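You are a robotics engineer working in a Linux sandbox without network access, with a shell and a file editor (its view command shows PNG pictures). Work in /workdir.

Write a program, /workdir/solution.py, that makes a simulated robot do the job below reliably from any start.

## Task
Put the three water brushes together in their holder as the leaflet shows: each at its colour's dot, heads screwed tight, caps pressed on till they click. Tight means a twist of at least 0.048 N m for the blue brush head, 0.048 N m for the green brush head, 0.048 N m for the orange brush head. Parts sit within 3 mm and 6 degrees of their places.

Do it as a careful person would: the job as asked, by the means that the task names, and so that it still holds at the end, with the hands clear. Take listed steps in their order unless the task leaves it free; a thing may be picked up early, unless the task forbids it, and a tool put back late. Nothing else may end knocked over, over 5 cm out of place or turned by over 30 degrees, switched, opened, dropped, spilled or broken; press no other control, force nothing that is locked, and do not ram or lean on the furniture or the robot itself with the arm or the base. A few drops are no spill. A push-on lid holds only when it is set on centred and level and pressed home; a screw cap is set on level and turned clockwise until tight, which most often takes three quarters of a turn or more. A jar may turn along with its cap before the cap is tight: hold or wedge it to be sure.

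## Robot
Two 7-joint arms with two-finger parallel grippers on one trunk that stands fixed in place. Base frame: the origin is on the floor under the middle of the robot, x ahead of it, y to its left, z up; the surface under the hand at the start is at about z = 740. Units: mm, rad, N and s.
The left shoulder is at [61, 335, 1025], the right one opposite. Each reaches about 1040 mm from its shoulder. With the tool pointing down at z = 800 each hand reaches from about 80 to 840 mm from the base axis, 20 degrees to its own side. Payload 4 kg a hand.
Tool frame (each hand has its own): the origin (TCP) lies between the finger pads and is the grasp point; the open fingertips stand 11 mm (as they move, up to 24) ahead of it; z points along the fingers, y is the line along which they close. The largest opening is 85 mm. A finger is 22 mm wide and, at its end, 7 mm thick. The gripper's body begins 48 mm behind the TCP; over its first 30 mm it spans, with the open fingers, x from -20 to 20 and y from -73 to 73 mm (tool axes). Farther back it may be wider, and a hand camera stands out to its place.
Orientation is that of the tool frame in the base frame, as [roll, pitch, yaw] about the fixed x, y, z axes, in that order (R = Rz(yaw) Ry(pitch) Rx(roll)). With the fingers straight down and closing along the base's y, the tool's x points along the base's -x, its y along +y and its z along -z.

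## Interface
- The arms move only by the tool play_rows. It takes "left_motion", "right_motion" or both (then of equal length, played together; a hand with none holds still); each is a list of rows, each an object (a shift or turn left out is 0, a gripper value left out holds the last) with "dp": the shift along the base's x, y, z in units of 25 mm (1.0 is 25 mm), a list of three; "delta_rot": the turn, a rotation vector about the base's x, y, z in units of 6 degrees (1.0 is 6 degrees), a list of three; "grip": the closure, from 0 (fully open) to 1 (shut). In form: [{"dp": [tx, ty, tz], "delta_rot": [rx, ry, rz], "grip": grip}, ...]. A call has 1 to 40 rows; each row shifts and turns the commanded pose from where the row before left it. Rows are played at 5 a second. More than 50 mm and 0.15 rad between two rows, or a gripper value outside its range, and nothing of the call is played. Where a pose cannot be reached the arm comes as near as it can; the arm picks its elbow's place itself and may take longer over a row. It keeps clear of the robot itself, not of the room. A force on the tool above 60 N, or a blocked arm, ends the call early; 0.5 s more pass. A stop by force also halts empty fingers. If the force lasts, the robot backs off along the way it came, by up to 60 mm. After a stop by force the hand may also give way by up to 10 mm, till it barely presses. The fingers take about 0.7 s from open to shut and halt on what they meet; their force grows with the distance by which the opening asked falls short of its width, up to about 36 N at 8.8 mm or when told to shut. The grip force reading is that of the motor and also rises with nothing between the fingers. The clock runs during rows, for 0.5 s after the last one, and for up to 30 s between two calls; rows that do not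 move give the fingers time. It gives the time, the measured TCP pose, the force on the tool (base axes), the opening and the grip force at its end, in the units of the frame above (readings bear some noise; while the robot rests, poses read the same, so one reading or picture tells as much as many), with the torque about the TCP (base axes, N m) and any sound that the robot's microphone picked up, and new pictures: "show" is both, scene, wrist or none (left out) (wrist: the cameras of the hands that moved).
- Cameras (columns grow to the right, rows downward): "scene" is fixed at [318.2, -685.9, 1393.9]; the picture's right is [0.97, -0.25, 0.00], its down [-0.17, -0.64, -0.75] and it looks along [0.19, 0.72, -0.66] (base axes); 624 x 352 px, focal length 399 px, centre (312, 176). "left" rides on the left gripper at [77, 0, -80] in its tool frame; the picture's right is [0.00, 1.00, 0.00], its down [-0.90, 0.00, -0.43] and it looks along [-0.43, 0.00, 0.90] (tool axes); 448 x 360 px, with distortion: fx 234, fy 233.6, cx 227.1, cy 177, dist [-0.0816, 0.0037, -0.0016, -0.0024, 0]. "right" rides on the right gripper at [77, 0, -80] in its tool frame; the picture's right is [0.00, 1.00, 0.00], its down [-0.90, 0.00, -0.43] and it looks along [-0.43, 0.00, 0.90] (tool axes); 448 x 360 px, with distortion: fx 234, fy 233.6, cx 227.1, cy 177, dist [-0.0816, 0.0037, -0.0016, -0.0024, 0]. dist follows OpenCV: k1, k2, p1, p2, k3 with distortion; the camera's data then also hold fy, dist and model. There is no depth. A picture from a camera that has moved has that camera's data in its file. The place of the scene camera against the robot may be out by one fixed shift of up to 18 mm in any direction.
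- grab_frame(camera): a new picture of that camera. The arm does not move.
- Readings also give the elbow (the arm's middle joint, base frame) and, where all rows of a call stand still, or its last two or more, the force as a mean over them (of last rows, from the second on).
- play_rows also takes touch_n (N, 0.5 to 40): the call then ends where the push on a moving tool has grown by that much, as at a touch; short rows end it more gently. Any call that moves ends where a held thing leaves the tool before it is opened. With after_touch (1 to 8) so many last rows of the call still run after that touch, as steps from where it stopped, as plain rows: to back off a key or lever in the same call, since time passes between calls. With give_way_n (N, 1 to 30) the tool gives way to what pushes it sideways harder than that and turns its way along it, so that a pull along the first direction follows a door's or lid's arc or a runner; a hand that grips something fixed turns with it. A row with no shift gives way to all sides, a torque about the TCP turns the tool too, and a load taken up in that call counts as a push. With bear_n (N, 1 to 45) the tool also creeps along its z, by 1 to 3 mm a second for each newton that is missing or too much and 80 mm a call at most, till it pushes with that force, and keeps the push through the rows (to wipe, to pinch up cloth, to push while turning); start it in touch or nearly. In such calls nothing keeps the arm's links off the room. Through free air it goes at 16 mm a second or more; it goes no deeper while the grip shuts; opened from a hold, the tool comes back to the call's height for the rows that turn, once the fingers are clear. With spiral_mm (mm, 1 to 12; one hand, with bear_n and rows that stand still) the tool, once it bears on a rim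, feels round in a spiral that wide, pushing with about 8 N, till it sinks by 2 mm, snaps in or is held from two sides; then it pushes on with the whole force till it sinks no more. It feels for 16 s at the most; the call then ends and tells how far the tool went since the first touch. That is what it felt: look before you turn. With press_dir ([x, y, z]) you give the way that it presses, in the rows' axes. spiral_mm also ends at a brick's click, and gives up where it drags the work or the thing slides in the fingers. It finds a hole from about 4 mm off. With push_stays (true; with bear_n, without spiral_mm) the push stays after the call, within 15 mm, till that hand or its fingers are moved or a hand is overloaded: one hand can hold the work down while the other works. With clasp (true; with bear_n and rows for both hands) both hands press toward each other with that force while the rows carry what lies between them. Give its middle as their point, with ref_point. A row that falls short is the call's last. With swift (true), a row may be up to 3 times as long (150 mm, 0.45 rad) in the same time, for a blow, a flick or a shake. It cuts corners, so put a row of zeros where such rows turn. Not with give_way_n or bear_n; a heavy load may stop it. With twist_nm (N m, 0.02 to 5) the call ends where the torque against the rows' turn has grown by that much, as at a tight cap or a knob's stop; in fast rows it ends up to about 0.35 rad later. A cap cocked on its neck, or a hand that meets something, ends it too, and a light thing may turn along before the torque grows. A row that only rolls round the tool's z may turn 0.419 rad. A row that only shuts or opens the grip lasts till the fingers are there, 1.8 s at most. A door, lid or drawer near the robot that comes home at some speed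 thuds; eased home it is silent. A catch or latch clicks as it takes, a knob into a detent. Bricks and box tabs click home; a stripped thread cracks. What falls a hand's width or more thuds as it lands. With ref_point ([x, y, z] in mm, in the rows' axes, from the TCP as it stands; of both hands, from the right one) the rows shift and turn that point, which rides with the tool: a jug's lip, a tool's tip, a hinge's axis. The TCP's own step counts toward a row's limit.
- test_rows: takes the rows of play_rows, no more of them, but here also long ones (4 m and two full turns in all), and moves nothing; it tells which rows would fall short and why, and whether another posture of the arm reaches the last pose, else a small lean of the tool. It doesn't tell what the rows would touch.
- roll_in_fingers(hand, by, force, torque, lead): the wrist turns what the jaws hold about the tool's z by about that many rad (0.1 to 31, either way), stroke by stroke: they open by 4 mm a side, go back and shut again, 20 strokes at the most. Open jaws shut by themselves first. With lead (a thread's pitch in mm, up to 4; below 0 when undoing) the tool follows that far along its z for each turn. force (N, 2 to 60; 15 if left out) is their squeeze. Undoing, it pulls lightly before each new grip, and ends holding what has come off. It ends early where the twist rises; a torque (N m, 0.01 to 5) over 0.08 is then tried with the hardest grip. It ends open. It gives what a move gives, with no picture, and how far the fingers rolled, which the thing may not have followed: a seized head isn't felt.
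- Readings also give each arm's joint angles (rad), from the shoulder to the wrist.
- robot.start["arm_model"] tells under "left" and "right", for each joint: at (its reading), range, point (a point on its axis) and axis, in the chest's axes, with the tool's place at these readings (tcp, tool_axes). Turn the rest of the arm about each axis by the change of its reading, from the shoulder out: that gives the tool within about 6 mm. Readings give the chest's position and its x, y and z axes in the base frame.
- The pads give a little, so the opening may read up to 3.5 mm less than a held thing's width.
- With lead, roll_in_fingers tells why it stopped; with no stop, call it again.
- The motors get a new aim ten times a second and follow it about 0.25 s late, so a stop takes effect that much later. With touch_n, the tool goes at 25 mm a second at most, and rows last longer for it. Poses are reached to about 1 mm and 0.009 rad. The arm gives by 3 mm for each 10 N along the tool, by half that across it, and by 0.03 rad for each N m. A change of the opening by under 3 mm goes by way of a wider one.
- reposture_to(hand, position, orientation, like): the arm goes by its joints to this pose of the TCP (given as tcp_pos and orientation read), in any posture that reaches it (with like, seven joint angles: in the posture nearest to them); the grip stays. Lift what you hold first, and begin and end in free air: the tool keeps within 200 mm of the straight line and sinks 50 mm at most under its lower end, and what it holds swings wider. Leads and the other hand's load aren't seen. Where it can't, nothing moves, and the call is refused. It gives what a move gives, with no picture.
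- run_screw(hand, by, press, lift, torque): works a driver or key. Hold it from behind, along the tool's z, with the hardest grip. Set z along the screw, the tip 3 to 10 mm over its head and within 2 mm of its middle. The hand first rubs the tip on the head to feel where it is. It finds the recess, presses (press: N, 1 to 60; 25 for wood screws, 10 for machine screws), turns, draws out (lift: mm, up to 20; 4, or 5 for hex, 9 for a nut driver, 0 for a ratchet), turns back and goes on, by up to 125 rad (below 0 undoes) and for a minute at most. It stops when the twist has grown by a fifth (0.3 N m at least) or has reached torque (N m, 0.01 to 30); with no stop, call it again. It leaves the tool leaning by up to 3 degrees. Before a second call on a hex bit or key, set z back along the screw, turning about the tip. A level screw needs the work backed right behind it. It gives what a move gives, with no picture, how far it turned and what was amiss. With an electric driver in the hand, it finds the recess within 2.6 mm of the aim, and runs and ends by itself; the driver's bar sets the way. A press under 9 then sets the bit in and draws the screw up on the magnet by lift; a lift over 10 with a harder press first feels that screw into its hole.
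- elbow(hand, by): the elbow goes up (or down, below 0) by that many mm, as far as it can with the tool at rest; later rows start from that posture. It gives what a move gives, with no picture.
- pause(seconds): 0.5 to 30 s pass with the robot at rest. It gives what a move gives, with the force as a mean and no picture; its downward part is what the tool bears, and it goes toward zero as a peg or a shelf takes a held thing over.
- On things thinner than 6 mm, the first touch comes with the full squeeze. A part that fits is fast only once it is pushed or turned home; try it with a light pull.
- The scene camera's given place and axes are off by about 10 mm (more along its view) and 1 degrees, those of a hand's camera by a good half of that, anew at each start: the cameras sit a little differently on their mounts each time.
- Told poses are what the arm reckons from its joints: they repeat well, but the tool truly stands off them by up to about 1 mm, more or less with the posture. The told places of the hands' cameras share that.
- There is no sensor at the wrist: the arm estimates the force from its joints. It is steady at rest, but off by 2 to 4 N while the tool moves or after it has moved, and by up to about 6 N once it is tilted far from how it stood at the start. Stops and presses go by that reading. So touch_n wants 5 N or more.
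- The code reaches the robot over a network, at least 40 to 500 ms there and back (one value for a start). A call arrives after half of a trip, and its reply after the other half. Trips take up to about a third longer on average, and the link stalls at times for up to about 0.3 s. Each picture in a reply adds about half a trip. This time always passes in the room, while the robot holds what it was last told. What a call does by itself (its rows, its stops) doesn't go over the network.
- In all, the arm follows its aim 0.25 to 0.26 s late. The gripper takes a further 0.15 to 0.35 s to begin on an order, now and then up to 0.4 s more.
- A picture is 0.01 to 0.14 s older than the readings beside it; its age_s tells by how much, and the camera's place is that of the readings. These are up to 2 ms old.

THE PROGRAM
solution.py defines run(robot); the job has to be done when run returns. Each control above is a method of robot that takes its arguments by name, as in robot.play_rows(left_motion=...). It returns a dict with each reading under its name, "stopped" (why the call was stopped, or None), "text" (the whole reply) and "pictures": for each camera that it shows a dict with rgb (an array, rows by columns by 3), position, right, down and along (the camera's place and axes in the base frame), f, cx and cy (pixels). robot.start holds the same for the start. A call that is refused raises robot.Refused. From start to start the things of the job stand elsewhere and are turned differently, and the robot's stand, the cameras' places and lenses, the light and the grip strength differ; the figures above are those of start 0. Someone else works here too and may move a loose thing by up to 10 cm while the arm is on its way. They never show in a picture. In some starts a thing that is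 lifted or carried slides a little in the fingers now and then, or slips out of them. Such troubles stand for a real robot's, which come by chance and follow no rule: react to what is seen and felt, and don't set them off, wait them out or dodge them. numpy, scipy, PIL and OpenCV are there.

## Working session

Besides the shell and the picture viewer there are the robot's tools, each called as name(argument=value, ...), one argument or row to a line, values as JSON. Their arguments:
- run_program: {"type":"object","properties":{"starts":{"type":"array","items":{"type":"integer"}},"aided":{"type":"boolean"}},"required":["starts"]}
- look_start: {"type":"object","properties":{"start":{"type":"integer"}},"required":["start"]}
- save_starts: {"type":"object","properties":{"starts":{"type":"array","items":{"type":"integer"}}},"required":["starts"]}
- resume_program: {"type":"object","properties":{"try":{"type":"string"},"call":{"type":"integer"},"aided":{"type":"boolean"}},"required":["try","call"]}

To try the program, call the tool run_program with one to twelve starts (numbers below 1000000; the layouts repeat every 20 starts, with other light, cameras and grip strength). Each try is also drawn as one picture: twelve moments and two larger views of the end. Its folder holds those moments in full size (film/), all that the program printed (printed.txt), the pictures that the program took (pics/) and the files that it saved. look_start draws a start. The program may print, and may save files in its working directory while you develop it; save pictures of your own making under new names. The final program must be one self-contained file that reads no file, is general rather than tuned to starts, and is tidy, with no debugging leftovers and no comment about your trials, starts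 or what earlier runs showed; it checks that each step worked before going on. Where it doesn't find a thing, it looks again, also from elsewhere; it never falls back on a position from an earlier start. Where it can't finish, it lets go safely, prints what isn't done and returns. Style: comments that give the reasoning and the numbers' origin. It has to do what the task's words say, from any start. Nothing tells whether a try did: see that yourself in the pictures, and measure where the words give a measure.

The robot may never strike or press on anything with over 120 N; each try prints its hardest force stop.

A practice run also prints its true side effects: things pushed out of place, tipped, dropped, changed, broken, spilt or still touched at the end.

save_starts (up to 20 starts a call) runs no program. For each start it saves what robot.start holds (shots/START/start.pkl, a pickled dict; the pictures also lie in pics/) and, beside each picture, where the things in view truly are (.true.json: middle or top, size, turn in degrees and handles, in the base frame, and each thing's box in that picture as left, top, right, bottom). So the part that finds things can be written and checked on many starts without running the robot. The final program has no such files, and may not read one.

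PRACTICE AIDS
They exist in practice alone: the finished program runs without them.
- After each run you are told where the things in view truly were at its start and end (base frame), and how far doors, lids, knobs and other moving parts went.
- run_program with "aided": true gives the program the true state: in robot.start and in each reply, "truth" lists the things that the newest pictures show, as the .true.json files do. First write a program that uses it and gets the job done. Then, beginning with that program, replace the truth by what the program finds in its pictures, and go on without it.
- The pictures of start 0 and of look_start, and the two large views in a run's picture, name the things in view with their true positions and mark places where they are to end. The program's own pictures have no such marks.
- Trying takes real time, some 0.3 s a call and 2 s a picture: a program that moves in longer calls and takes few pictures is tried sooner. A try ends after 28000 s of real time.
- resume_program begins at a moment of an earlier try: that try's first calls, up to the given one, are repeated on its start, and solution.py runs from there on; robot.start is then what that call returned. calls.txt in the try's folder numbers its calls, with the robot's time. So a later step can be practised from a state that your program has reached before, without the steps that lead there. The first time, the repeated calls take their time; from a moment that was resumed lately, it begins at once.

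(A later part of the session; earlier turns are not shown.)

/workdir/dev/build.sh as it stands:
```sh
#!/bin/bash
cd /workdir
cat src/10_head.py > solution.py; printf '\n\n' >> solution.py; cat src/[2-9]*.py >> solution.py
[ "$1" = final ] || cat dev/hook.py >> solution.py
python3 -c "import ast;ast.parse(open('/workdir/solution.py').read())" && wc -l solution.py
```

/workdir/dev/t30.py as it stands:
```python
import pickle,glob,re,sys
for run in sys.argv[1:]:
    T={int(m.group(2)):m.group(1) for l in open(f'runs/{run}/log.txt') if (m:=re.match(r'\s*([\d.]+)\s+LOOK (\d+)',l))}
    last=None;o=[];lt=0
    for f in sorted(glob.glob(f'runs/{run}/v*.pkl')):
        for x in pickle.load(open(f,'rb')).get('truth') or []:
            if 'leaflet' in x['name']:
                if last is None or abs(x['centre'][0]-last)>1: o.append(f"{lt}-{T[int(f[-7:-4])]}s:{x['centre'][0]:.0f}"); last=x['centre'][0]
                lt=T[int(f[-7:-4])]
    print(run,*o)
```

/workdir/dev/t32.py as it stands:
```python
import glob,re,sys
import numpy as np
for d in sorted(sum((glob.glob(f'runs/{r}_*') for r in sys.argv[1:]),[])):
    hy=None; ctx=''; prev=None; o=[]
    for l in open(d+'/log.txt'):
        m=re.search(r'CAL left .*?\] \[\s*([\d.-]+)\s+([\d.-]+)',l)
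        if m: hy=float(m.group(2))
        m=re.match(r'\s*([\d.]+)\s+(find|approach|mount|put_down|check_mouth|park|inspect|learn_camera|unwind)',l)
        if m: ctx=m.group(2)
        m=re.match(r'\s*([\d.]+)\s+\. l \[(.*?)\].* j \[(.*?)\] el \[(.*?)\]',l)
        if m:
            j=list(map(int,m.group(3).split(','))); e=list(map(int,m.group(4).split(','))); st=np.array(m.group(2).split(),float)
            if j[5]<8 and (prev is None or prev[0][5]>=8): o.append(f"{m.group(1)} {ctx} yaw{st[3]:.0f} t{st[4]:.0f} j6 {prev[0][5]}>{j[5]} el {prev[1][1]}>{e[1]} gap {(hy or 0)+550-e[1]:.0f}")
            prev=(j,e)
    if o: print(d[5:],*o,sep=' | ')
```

run_program(
  starts=[61,63,65,66,68,71],
  aided=true,
)

```text
start 61: the program ran to its end; ended at 1466 s after 888 calls; force stops 0; side effects: none; picture: runs/025_start61/film.png
truly, at the start (base frame, mm): blue brush barrel middle [464.0, 160.0, 764.0], turned -90.0 degrees; green brush barrel middle [464.0, 230.0, 764.0], turned -90.0 degrees; orange brush barrel middle [464.0, 90.0, 764.0], turned -90.0 degrees; blue brush head middle [370.0, -367.0, 784.0], turned -143.0 degrees; blue brush cap middle [463.0, -329.0, 779.0], turned 23.0 degrees; green brush head middle [343.0, -194.0, 784.0], turned -151.0 degrees; green brush cap middle [400.0, -398.0, 779.0], turned 79.0 degrees; orange brush head middle [351.0, -298.0, 784.0], turned 131.0 degrees; orange brush cap middle [510.0, -280.0, 779.0], turned 14.0 degrees; brush holder middle [485.0, -80.0, 775.0], turned -90.0 degrees; drawing board middle [460.0, -80.0, 757.0], turned -90.0 degrees; water brush leaflet middle [755.0, -80.0, 873.0], turned -90.0 degrees
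truly, at the end (base frame, mm): blue brush barrel middle [486.0, -20.0, 815.0], turned -91.0 degrees; green brush barrel middle [485.0, -79.0, 815.0], turned -90.0 degrees; orange brush barrel middle [485.0, -139.0, 815.0], turned -90.0 degrees; blue brush head middle [486.0, -20.0, 882.0], turned -124.0 degrees; blue brush cap middle [486.0, -20.0, 895.0], turned 158.0 degrees; green brush head middle [485.0, -79.0, 882.0], turned -139.0 degrees; green brush cap middle [485.0, -79.0, 895.0], turned -55.0 degrees; orange brush head middle [485.0, -139.0, 882.0], turned 177.0 degrees; orange brush cap middle [485.0, -139.0, 895.0], turned -129.0 degrees; brush holder middle [485.0, -80.0, 775.0], turned -90.0 degrees; drawing board middle [460.0, -80.0, 757.0], turned -90.0 degrees; water brush leaflet middle [761.0, -81.0, 873.0], turned -91.0 degrees
1466 All three brushes are put together.

start 63: the program ran to its end; ended at 1165 s after 546 calls; force stops 0; side effects: none; picture: runs/025_start63/film.png
truly, at the start (base frame, mm): blue brush barrel middle [465.0, 260.0, 764.0], turned -90.0 degrees; green brush barrel middle [465.0, 330.0, 764.0], turned -90.0 degrees; orange brush barrel middle [465.0, 190.0, 764.0], turned -90.0 degrees; blue brush head middle [384.0, -352.0, 784.0], turned 115.0 degrees; blue brush cap middle [553.0, -206.0, 779.0], turned -77.0 degrees; green brush head middle [366.0, -161.0, 784.0], turned -17.0 degrees; green brush cap middle [537.0, -335.0, 779.0], turned -121.0 degrees; orange brush head middle [443.0, -272.0, 784.0], turned 95.0 degrees; orange brush cap middle [566.0, -125.0, 779.0], turned -136.0 degrees; brush holder middle [485.0, 20.0, 775.0], turned -90.0 degrees; drawing board middle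 [460.0, 20.0, 757.0], turned -90.0 degrees; blue painting shirt middle [750.0, -341.0, 778.0], its own corners (two of the hem, then the upper outer ends) [[728.0, -371.0, 745.0], [738.0, -313.0, 745.0], [718.0, -246.0, 745.0], [794.0, -391.0, 745.0]], the middle of its top edge [755.0, -306.0, 804.0], 18% lying open; water brush leaflet middle [771.0, 23.0, 873.0], turned -90.0 degrees; washing basket middle [745.0, -330.0, 770.0], turned -90.0 degrees; yellow painting shirt middle [740.0, 381.0, 778.0], its own corners (two of the hem, then the upper outer ends) [[762.0, 411.0, 745.0], [752.0, 353.0, 745.0], [772.0, 286.0, 745.0], [696.0, 431.0, 745.0]], the middle of its top edge [735.0, 346.0, 804.0], 17% lying open; washing basket middle [745.0, 370.0, 770.0], turned -90.0 degrees
truly, at the end (base frame, mm): blue brush barrel middle [486.0, 81.0, 815.0], turned -90.0 degrees; green brush barrel middle [486.0, 21.0, 815.0], turned -90.0 degrees; orange brush barrel middle [486.0, -39.0, 815.0], turned -90.0 degrees; blue brush head middle [486.0, 81.0, 882.0], turned 110.0 degrees; blue brush cap middle [486.0, 81.0, 895.0], turned -92.0 degrees; green brush head middle [486.0, 21.0, 882.0], turned -9.0 degrees; green brush cap middle [486.0, 21.0, 895.0], turned -114.0 degrees; orange brush head middle [486.0, -39.0, 882.0], turned 99.0 degrees; orange brush cap middle [486.0, -39.0, 895.0], turned -92.0 degrees; brush holder middle [486.0, 21.0, 775.0], turned -90.0 degrees; drawing board middle [460.0, 20.0, 757.0], turned -90.0 degrees; water brush leaflet middle [771.0, 23.0, 873.0], turned -90.0 degrees
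1165 All three brushes are put together.

start 65: the program ran to its end; ended at 1069 s after 587 calls; force stops 0; side effects: none; picture: runs/025_start65/film.png
truly, at the start (base frame, mm): blue brush barrel middle [414.0, 210.0, 764.0], turned -90.0 degrees; green brush barrel middle [414.0, 280.0, 764.0], turned -90.0 degrees; orange brush barrel middle [414.0, 140.0, 764.0], turned -90.0 degrees; blue brush head middle [362.0, -386.0, 784.0], turned 97.0 degrees; blue brush cap middle [490.0, -299.0, 779.0], turned 127.0 degrees; green brush head middle [381.0, -165.0, 784.0], turned 152.0 degrees; green brush cap middle [398.0, -418.0, 761.0], turned 48.0 degrees; orange brush head middle [326.0, -288.0, 784.0], turned -102.0 degrees; orange brush cap middle [511.0, -210.0, 779.0], turned 104.0 degrees; brush holder middle [435.0, -30.0, 775.0], turned -90.0 degrees; water brush leaflet middle [728.0, -31.0, 873.0], turned -92.0 degrees; drawing board middle [410.0, -30.0, 757.0], turned -90.0 degrees; yellow painting shirt middle [689.0, 331.0, 778.0], its own corners (two of the hem, then the upper outer ends) [[712.0, 361.0, 745.0], [702.0, 303.0, 745.0], [721.0, 237.0, 745.0], [646.0, 382.0, 745.0]], the middle of its top edge [685.0, 296.0, 804.0], 17% lying open; washing basket middle [695.0, 320.0, 770.0], turned -90.0 degrees; blue painting shirt middle [701.0, -391.0, 778.0], its own corners (two of the hem, then the upper outer ends) [[678.0, -421.0, 745.0], [688.0, -362.0, 745.0], [669.0, -296.0, 745.0], [744.0, -441.0, 745.0]], the middle of its top edge [705.0, -356.0, 804.0], 18% lying open; washing basket middle [695.0, -380.0, 770.0], turned -90.0 degrees
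truly, at the end (base frame, mm): blue brush barrel middle [436.0, 31.0, 815.0], turned -91.0 degrees; green brush barrel middle [435.0, -29.0, 815.0], turned -90.0 degrees; orange brush barrel middle [435.0, -89.0, 815.0], turned -91.0 degrees; blue brush head middle [436.0, 31.0, 882.0], turned 169.0 degrees; blue brush cap middle [436.0, 31.0, 895.0], turned 74.0 degrees; green brush head middle [435.0, -29.0, 882.0], turned 154.0 degrees; green brush cap middle [435.0, -29.0, 895.0], turned 84.0 degrees; orange brush head middle [435.0, -89.0, 882.0], turned -43.0 degrees; orange brush cap middle [435.0, -89.0, 895.0], turned -25.0 degrees; brush holder middle [435.0, -29.0, 775.0], turned -90.0 degrees; drawing board middle [410.0, -30.0, 757.0], turned -90.0 degrees; water brush leaflet middle [728.0, -31.0, 873.0], turned -92.0 degrees; yellow painting shirt middle [689.0, 331.0, 778.0], its own corners (two of the hem, then the upper outer ends) [[712.0, 361.0, 745.0], [702.0, 303.0, 745.0], [721.0, 237.0, 745.0], [646.0, 382.0, 745.0]], the middle of its top edge [685.0, 296.0, 804.0], 17% lying open; washing basket middle [695.0, 320.0, 770.0], turned -90.0 degrees
1069 All three brushes are put together.

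start 66: the program ran to its end; ended at 1622 s after 1216 calls; force stops 0; side effects: none; picture: runs/025_start66/film.png
truly, at the start (base frame, mm): blue brush barrel middle [464.0, 210.0, 764.0], turned -90.0 degrees; green brush barrel middle [464.0, 280.0, 764.0], turned -90.0 degrees; orange brush barrel middle [464.0, 140.0, 764.0], turned -90.0 degrees; blue brush head middle [371.0, -326.0, 784.0], turned 177.0 degrees; blue brush cap middle [515.0, -270.0, 779.0], turned -90.0 degrees; green brush head middle [367.0, -178.0, 784.0], turned -89.0 degrees; green brush cap middle [489.0, -437.0, 761.0], turned 141.0 degrees; orange brush head middle [470.0, -276.0, 784.0], turned 41.0 degrees; orange brush cap middle [559.0, -199.0, 779.0], turned -45.0 degrees; brush holder middle [485.0, -30.0, 775.0], turned -90.0 degrees; drawing board middle [460.0, -30.0, 757.0], turned -90.0 degrees; water brush leaflet middle [748.0, -27.0, 873.0], turned -90.0 degrees; blue painting shirt middle [751.0, -391.0, 778.0], its own corners (two of the hem, then the upper outer ends) [[728.0, -421.0, 745.0], [738.0, -362.0, 745.0], [719.0, -296.0, 745.0], [794.0, -441.0, 745.0]], the middle of its top edge [755.0, -356.0, 804.0], 18% lying open; washing basket middle [745.0, -380.0, 770.0], turned -90.0 degrees
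truly, at the end (base frame, mm): blue brush barrel middle [485.0, 31.0, 815.0], turned -90.0 degrees; green brush barrel middle [485.0, -30.0, 815.0], turned -90.0 degrees; orange brush barrel middle [485.0, -90.0, 815.0], turned -90.0 degrees; blue brush head middle [485.0, 31.0, 882.0], turned 170.0 degrees; blue brush cap middle [485.0, 31.0, 895.0], turned 48.0 degrees; green brush head middle [485.0, -30.0, 882.0], turned -69.0 degrees; green brush cap middle [485.0, -30.0, 895.0], turned 116.0 degrees; orange brush head middle [485.0, -90.0, 882.0], turned 41.0 degrees; orange brush cap middle [485.0, -90.0, 895.0], turned 41.0 degrees; brush holder middle [484.0, -29.0, 775.0], turned -90.0 degrees; drawing board middle [460.0, -30.0, 757.0], turned -90.0 degrees; water brush leaflet middle [758.0, -29.0, 873.0], turned -89.0 degrees
1622 All three brushes are put together.

start 68: the program ran to its end; ended at 1296 s after 690 calls; force stops 0; side effects: none; picture: runs/025_start68/film.png
truly, at the start (base frame, mm): blue brush barrel middle [464.0, 160.0, 764.0], turned -90.0 degrees; green brush barrel middle [464.0, 230.0, 764.0], turned -90.0 degrees; orange brush barrel middle [464.0, 90.0, 764.0], turned -90.0 degrees; blue brush head middle [354.0, -375.0, 784.0], turned -142.0 degrees; blue brush cap middle [483.0, -344.0, 779.0], turned 21.0 degrees; green brush head middle [427.0, -144.0, 784.0], turned -154.0 degrees; green brush cap middle [560.0, -380.0, 779.0], turned -105.0 degrees; orange brush head middle [379.0, -273.0, 784.0], turned -9.0 degrees; orange brush cap middle [487.0, -229.0, 779.0], turned -179.0 degrees; blue painting shirt middle [751.0, -441.0, 778.0], its own corners (two of the hem, then the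 upper outer ends) [[728.0, -471.0, 745.0], [738.0, -412.0, 745.0], [719.0, -346.0, 745.0], [794.0, -491.0, 745.0]], the middle of its top edge [755.0, -406.0, 804.0], 18% lying open; washing basket middle [745.0, -430.0, 770.0], turned -90.0 degrees; brush holder middle [485.0, -80.0, 775.0], turned -90.0 degrees; drawing board middle [460.0, -80.0, 757.0], turned -90.0 degrees; water brush leaflet middle [755.0, -80.0, 873.0], turned -90.0 degrees
truly, at the end (base frame, mm): blue brush barrel middle [486.0, -19.0, 815.0], turned -91.0 degrees; green brush barrel middle [486.0, -79.0, 815.0], turned -91.0 degrees; orange brush barrel middle [485.0, -140.0, 815.0], turned -90.0 degrees; blue brush head middle [486.0, -19.0, 882.0], turned -92.0 degrees; blue brush cap middle [486.0, -19.0, 895.0], turned -110.0 degrees; green brush head middle [486.0, -79.0, 882.0], turned 134.0 degrees; green brush cap middle [486.0, -79.0, 895.0], turned -100.0 degrees; orange brush head middle [485.0, -140.0, 882.0], turned -13.0 degrees; orange brush cap middle [485.0, -140.0, 895.0], turned -17.0 degrees; brush holder middle [485.0, -80.0, 775.0], turned -90.0 degrees; drawing board middle [460.0, -80.0, 757.0], turned -90.0 degrees; water brush leaflet middle [756.0, -79.0, 873.0], turned -90.0 degrees
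1296 All three brushes are put together.

start 71: the program ran to its end; ended at 1299 s after 615 calls; force stops 0; side effects: none; picture: runs/025_start71/film.png
truly, at the start (base frame, mm): blue brush barrel middle [415.0, 360.0, 764.0], turned -90.0 degrees; green brush barrel middle [415.0, 430.0, 764.0], turned -90.0 degrees; orange brush barrel middle [415.0, 290.0, 764.0], turned -90.0 degrees; blue brush head middle [408.0, -221.0, 784.0], turned 153.0 degrees; blue brush cap middle [517.0, -143.0, 779.0], turned 78.0 degrees; green brush head middle [406.0, -44.0, 784.0], turned -26.0 degrees; green brush cap middle [474.0, -247.0, 779.0], turned 46.0 degrees; orange brush head middle [307.0, -107.0, 784.0], turned 2.0 degrees; orange brush cap middle [534.0, -87.0, 779.0], turned 28.0 degrees; brush holder middle [435.0, 120.0, 775.0], turned -90.0 degrees; drawing board middle [410.0, 120.0, 757.0], turned -90.0 degrees; blue painting shirt middle [700.0, -241.0, 778.0], its own corners (two of the hem, then the upper outer ends) [[678.0, -271.0, 745.0], [688.0, -213.0, 745.0], [668.0, -146.0, 745.0], [744.0, -291.0, 745.0]], the middle of its top edge [705.0, -206.0, 804.0], 18% lying open; water brush leaflet middle [705.0, 120.0, 873.0], turned -90.0 degrees
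truly, at the end (base frame, mm): blue brush barrel middle [436.0, 181.0, 815.0], turned 89.0 degrees; green brush barrel middle [436.0, 121.0, 815.0], turned 89.0 degrees; orange brush barrel middle [435.0, 61.0, 815.0], turned -91.0 degrees; blue brush head middle [436.0, 181.0, 882.0], turned 151.0 degrees; blue brush cap middle [436.0, 181.0, 895.0], turned 60.0 degrees; green brush head middle [436.0, 121.0, 882.0], turned 15.0 degrees; green brush cap middle [436.0, 121.0, 895.0], turned -177.0 degrees; orange brush head middle [435.0, 61.0, 882.0], turned -7.0 degrees; orange brush cap middle [435.0, 61.0, 895.0], turned -4.0 degrees; brush holder middle [435.0, 121.0, 775.0], turned -90.0 degrees; drawing board middle [410.0, 120.0, 757.0], turned -90.0 degrees; water brush leaflet middle [714.0, 121.0, 873.0], turned -89.0 degrees; yellow painting shirt middle [690.0, 481.0, 778.0], its own corners (two of the hem, then the upper outer ends) [[712.0, 511.0, 745.0], [702.0, 453.0, 745.0], [722.0, 386.0, 745.0], [646.0, 531.0, 745.0]], the middle of its top edge [685.0, 446.0, 804.0], 17% lying open; washing basket middle [695.0, 470.0, 770.0], turned -90.0 degrees
1299 All three brushes are put together.
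```

```bash
cd /workdir; python3 dev/t30.py $(ls runs | grep ^025); for d in runs/025*; do echo == $d leant $(grep -c leant $d/log.txt) err $(grep -c Traceback $d/log.txt); grep -E "PRINT|INJECT" $d/log.txt | sed 's/  */ /g; s/PRINT Trying again: //' | cut -c1-100 | grep -v "slipped\.$" | uniq -f1 | tr '\n' ';' | cut -c1-900; echo; done; python3 dev/t32.py 025 | cut -c1-300
```

```text
025_start61 0-8.3s:755 995.7-1026.1s:761
025_start63 0-10.3s:771
025_start65 0-8.0s:728
025_start66 0-7.7s:748 622.5-637.8s:757
025_start68 0-8.1s:755
025_start71 0-23.8s:705 892.7-904.1s:710 904.1-943.8s:714
== runs/025_start61 leant 0 err 0
 405.6 INJECT drop green head 127 -280; 757.9 INJECT drop orange cap 53 -29; 950.7 INJECT drop green cap 159 16;1139.9 INJECT drop blue cap 54 66;1198.2 no place was found to put the blue cap down.;1269.0 the blue cap slipped out of the fingers.;1466.4 PRINT All three brushes are put together.;

== runs/025_start63 leant 0 err 0
 762.5 INJECT drop orange cap 113 -274; 912.2 INJECT drop green cap 125 -255;1046.3 INJECT drop blue cap 121 -342;1165.0 PRINT All three brushes are put together.;

== runs/025_start65 leant 0 err 0
 640.6 INJECT drop orange cap 124 -358; 783.9 INJECT drop green cap 111 -227; 952.3 INJECT drop blue cap 51 -44;1000.4 no place was found to put the blue cap down.;1069.3 PRINT All three brushes are put together.;

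== runs/025_start66 leant 0 err 0
 629.3 INJECT drop orange cap 163 -18; 672.1 no grip on the orange cap was found.; 917.6 INJECT drop green cap 160 121; 959.1 the left elbow comes too near the wall.; 996.6 no grip on the green cap was found.;1027.0 the left elbow comes too near the wall.;1065.0 no grip on the green cap was found.;1094.9 the left elbow comes too near the wall.;1174.0 no grip on the green cap was found.;1208.8 the left elbow comes too near the wall.;1245.4 no grip on the green cap was found.;1284.3 INJECT drop blue cap 113 -229;1441.1 the fingers did not close on the green cap.;1449.0 the green cap is not where it was.;1622.0 PRINT All three brushes are put together.;

== runs/025_start68 leant 0 err 0
 757.2 INJECT drop orange cap -49 -10; 894.6 INJECT drop green cap 165 -167; 912.0 the green cap is not where it was.;1073.9 INJECT drop blue cap 56 59;1134.3 no place was found to put the blue cap down.;1295.7 PRINT All three brushes are put together.;

== runs/025_start71 leant 0 err 0
 760.3 the orange cap slipped out of the fingers.; 761.9 the left arm was stopped on its way.; 861.0 INJECT drop green cap 160 -62;1070.8 INJECT drop blue cap 112 -347;1157.2 the blue cap slipped out of the fingers.;1298.8 PRINT All three brushes are put together.;
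```

```bash
cd /workdir; awk '$1>=925 && $1<=997' runs/025_start66/log.txt | sed 's/  */ /g; s/ w [0-9.]* F \[[^]]*\]//' | grep -vE "LOOK|feel" | cut -c1-170 | awk '!/ \. /{print;next} $1>954 && $1<962'|head -40; echo;  awk '$1>=1190 && $1<=1199' runs/025_start61/log.txt | sed 's/  */ /g; s/ w [0-9.]* F \[[^]]*\]//' | cut -c1-190 | head -9; grep approach runs/025_start61/log.txt | awk '$1>1140 && $1<1198' | cut -c1-200
```

```text
 933.5 SEARCH green cap [v67,v68] (array([631.3, 88.2, 749.4]), 87, '0.86') ([633.0, 86.0, 747.0], -178.0, 90, 738.0)
 933.5 check_mouth green cap 
 944.4 CONF green cap ([632.1, 84.0, 749.2], 92, 87.2) ([633.0, 86.0, 747.0], -178.0, 90, 738.0) m 0.89 r 0.51
 944.4 NOREACH [[632.3 64.5 940.8 92.7 -25. ],[630.2 112.6 940.8 272.7 -25. ],[630.2 112.6 837.3 272.7 -25. ],[630.2 112.6 837.3 272.7 -25. ]]
 944.4 NOREACH [[632.3 64.5 843.2 92.7 -25. ],[ 630.2 112.6 1065.8 272.7 -25. ],[630.2 112.6 837.3 272.7 -25. ],[630.2 112.6 837.3 272.7 -25. ]]
 944.4 NOREACH [[632.3 64.5 865.8 92.7 -25. ],[630.2 112.6 865.8 -87.3 -25. ],[630.2 112.6 837.3 -87.3 -25. ],[630.2 112.6 837.3 -87.3 -25. ]]
 944.4 NOREACH [[632.3 64.5 843.2 92.7 -25. ],[630.2 112.6 865.8 -87.3 -25. ],[630.2 112.6 837.3 -87.3 -25. ],[630.2 112.6 837.3 -87.3 -25. ]]
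 944.4 NOREACH [[632.3 64.5 915.8 92.7 -25. ],[631.1 92.2 915.8 272.7 -12. ],[631.1 92.2 840.5 272.7 -12. ],[631.1 92.2 840.5 272.7 -12. ]]
 944.4 NOREACH [[632.3 64.5 843.2 92.7 -25. ],[ 631.1 92.2 1040.8 272.7 -12. ],[631.1 92.2 840.5 272.7 -12. ],[631.1 92.2 840.5 272.7 -12. ]]
 944.4 NOREACH [[632.3 64.5 843.2 92.7 -25. ],[631.1 92.2 842.6 -87.3 -12. ],[631.1 92.2 840.5 -87.3 -12. ],[631.1 92.2 840.5 -87.3 -12. ]]
 944.4 NOREACH [[632.3 64.5 843.2 92.7 -25. ],[631.1 92.2 842.6 -87.3 -12. ],[631.1 92.2 840.5 -87.3 -12. ],[631.1 92.2 840.5 -87.3 -12. ]]
 944.4 NOREACH [[632.3 64.5 940.8 92.7 -25. ],[620. 109.8 940.8 297.7 -25. ],[620. 109.8 837.3 297.7 -25. ],[620. 109.8 837.3 297.7 -25. ]]
 944.4 NOREACH [[632.3 64.5 843.2 92.7 -25. ],[ 620. 109.8 1065.8 297.7 -25. ],[620. 109.8 837.3 297.7 -25. ],[620. 109.8 837.3 297.7 -25. ]]
 954.3 . l [621.2 103.3 865.9 -40.1 -25.1] j [-5, 43, -36, 95, 32, 27, 176] el [340, 361, 1337]
 955.2 . l [620.3 105.7 865.9 -47.2 -25.4] j [-14, 49, -51, 94, 45, 33, 175] el [362, 414, 1306]
 956.1 . l [619.7 108.1 867.3 -54.8 -25.3] j [-22, 59, -69, 92, 60, 46, 175] el [389, 472, 1246]
 957.0 . l [619.5 107.7 866.7 -54.7 -25.3] j [-22, 59, -68, 92, 60, 45, 175] el [389, 471, 1246] left hand out of reach, approached as far as the arm can: row 1
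 958.2 . l [619. 110.3 866.3 -62.3 -25.4] j [-24, 83, -101, 89, 85, 76, 176] el [436, 510, 1080]
 959.1 . l [618.7 109.9 866.1 -62.2 -25.2] j [-24, 83, -101, 89, 85, 76, 176] el [437, 510, 1081] left hand out of reach, approached as far as the arm can: row 1
 959.1 PRINT Trying again: the left elbow comes too near the wall.
 959.1 inspect 
 960.1 . l [618.7 109.9 866.2 -62.2 -25.2] j [-24, 83, -101, 89, 85, 76, 176] el [437, 510, 1081] left hand out of reach, approached as far as the arm can: row 1
 960.8 . l [615.5 106. 870.3 -55. -25. ] j [-23, 81, -99, 92, 87, 74, 164] el [436, 505, 1097]
 961.6 . l [611.6 101.5 874.2 -47.4 -24.5] j [-22, 79, -98, 94, 90, 75, 153] el [438, 494, 1110]
 977.1 advance green cap 
 977.1 check_mouth green cap 
 982.0 CONF green cap ([631.9, 83.7, 749.1], 91, 87.2) ([633.0, 86.0, 747.0], -178.0, 90, 738.0) m 0.85 r 0.62
 982.0 NOREACH [[632.9 59.6 940.8 91.7 -25.2],[631.4 108.5 940.8 271.7 -25. ],[631.4 108.5 837.1 271.7 -25. ],[631.4 108.5 837.1 271.7 -25. ]]
 982.0 NOREACH [[632.9 59.6 843.2 91.7 -25.2],[ 631.4 108.5 1065.8 271.7 -25. ],[631.4 108.5 837.1 271.7 -25. ],[631.4 108.5 837.1 271.7 -25. ]]
 982.0 NOREACH [[632.9 59.6 865.8 91.7 -25.2],[631.4 108.5 865.8 -88.3 -25. ],[631.4 108.5 837.1 -88.3 -25. ],[631.4 108.5 837.1 -88.3 -25. ]]
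 982.0 NOREACH [[632.9 59.6 843.2 91.7 -25.2],[631.4 108.5 890.8 -88.3 -25. ],[631.4 108.5 837.1 -88.3 -25. ],[631.4 108.5 837.1 -88.3 -25. ]]
 982.0 NOREACH [[632.9 59.6 915.8 91.7 -25.2],[632. 88.1 915.8 271.7 -12. ],[632. 88.1 840.3 271.7 -12. ],[632. 88.1 840.3 271.7 -12. ]]
 982.0 NOREACH [[632.9 59.6 843.2 91.7 -25.2],[ 632. 88.1 1040.8 271.7 -12. ],[632. 88.1 840.3 271.7 -12. ],[632. 88.1 840.3 271.7 -12. ]]
 982.0 NOREACH [[632.9 59.6 843.2 91.7 -25.2],[632. 88.1 842.6 -88.3 -12. ],[632. 88.1 840.3 -88.3 -12. ],[632. 88.1 840.3 -88.3 -12. ]]
 982.0 NOREACH [[632.9 59.6 843.2 91.7 -25.2],[632. 88.1 842.6 -88.3 -12. ],[632. 88.1 840.3 -88.3 -12. ],[632. 88.1 840.3 -88.3 -12. ]]
 982.0 NOREACH [[632.9 59.6 940.8 91.7 -25.2],[621.1 105.9 940.8 296.7 -25. ],[621.1 105.9 837.1 296.7 -25. ],[621.1 105.9 837.1 296.7 -25. ]]
 982.0 NOREACH [[632.9 59.6 843.2 91.7 -25.2],[ 621.1 105.9 1090.8 296.7 -25. ],[621.1 105.9 837.1 296.7 -25. ],[621.1 105.9 837.1 296.7 -25. ]]
 982.0 NOREACH [[632.9 59.6 865.8 91.7 -25.2],[621.1 105.9 865.8 -63.3 -25. ],[621.1 105.9 837.1 -63.3 -25. ],[621.1 105.9 837.1 -63.3 -25. ]]
 982.0 NOREACH [[632.9 59.6 843.2 91.7 -25.2],[621.1 105.9 890.8 -63.3 -25. ],[621.1 105.9 837.1 -63.3 -25. ],[621.1 105.9 837.1 -63.3 -25. ]]
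 982.0 NOREACH [[632.9 59.6 915.8 91.7 -25.2],[630.3 87.6 915.8 296.7 -12. ],[630.3 87.6 840.3 296.7 -12. ],[630.3 87.6 840.3 296.7 -12. ]]

1191.6 . r [ 562.3 -33.7 1075.5 -41.8 39.6] j [9, 61, -35, 18, -9, 118, 104] el [422, -277, 1234]
1198.2 . r [ 464.6 -247.5 1075. -157.1 0.2] j [6, 14, -7, 85, 2, 81, 10] el [162, -324, 1433]
1198.2 PRINT Trying again: no place was found to put the blue cap down.
1198.2 put_down right [stand,lay] 
1160.6   approach  Plan(1.33 right [562.  -31.1 785.7 -40.4  40. ] 30.0 stand [518.2  70.5 791.2 330.  -50. ]) blue cap 
```

```bash
cd /workdir && diff -r src /tmp/src_024 && echo same && dev/build.sh final && wc -l solution.py && awk 'length>120' solution.py | wc -l && python -m py_compile solution.py && grep -n -i -E "inject|hook|truth|start 0|run 0|trial|debug" solution.py | head; cp solution.py /tmp/final_026.py
```

```text
same
1935 solution.py
1935 solution.py
0
```

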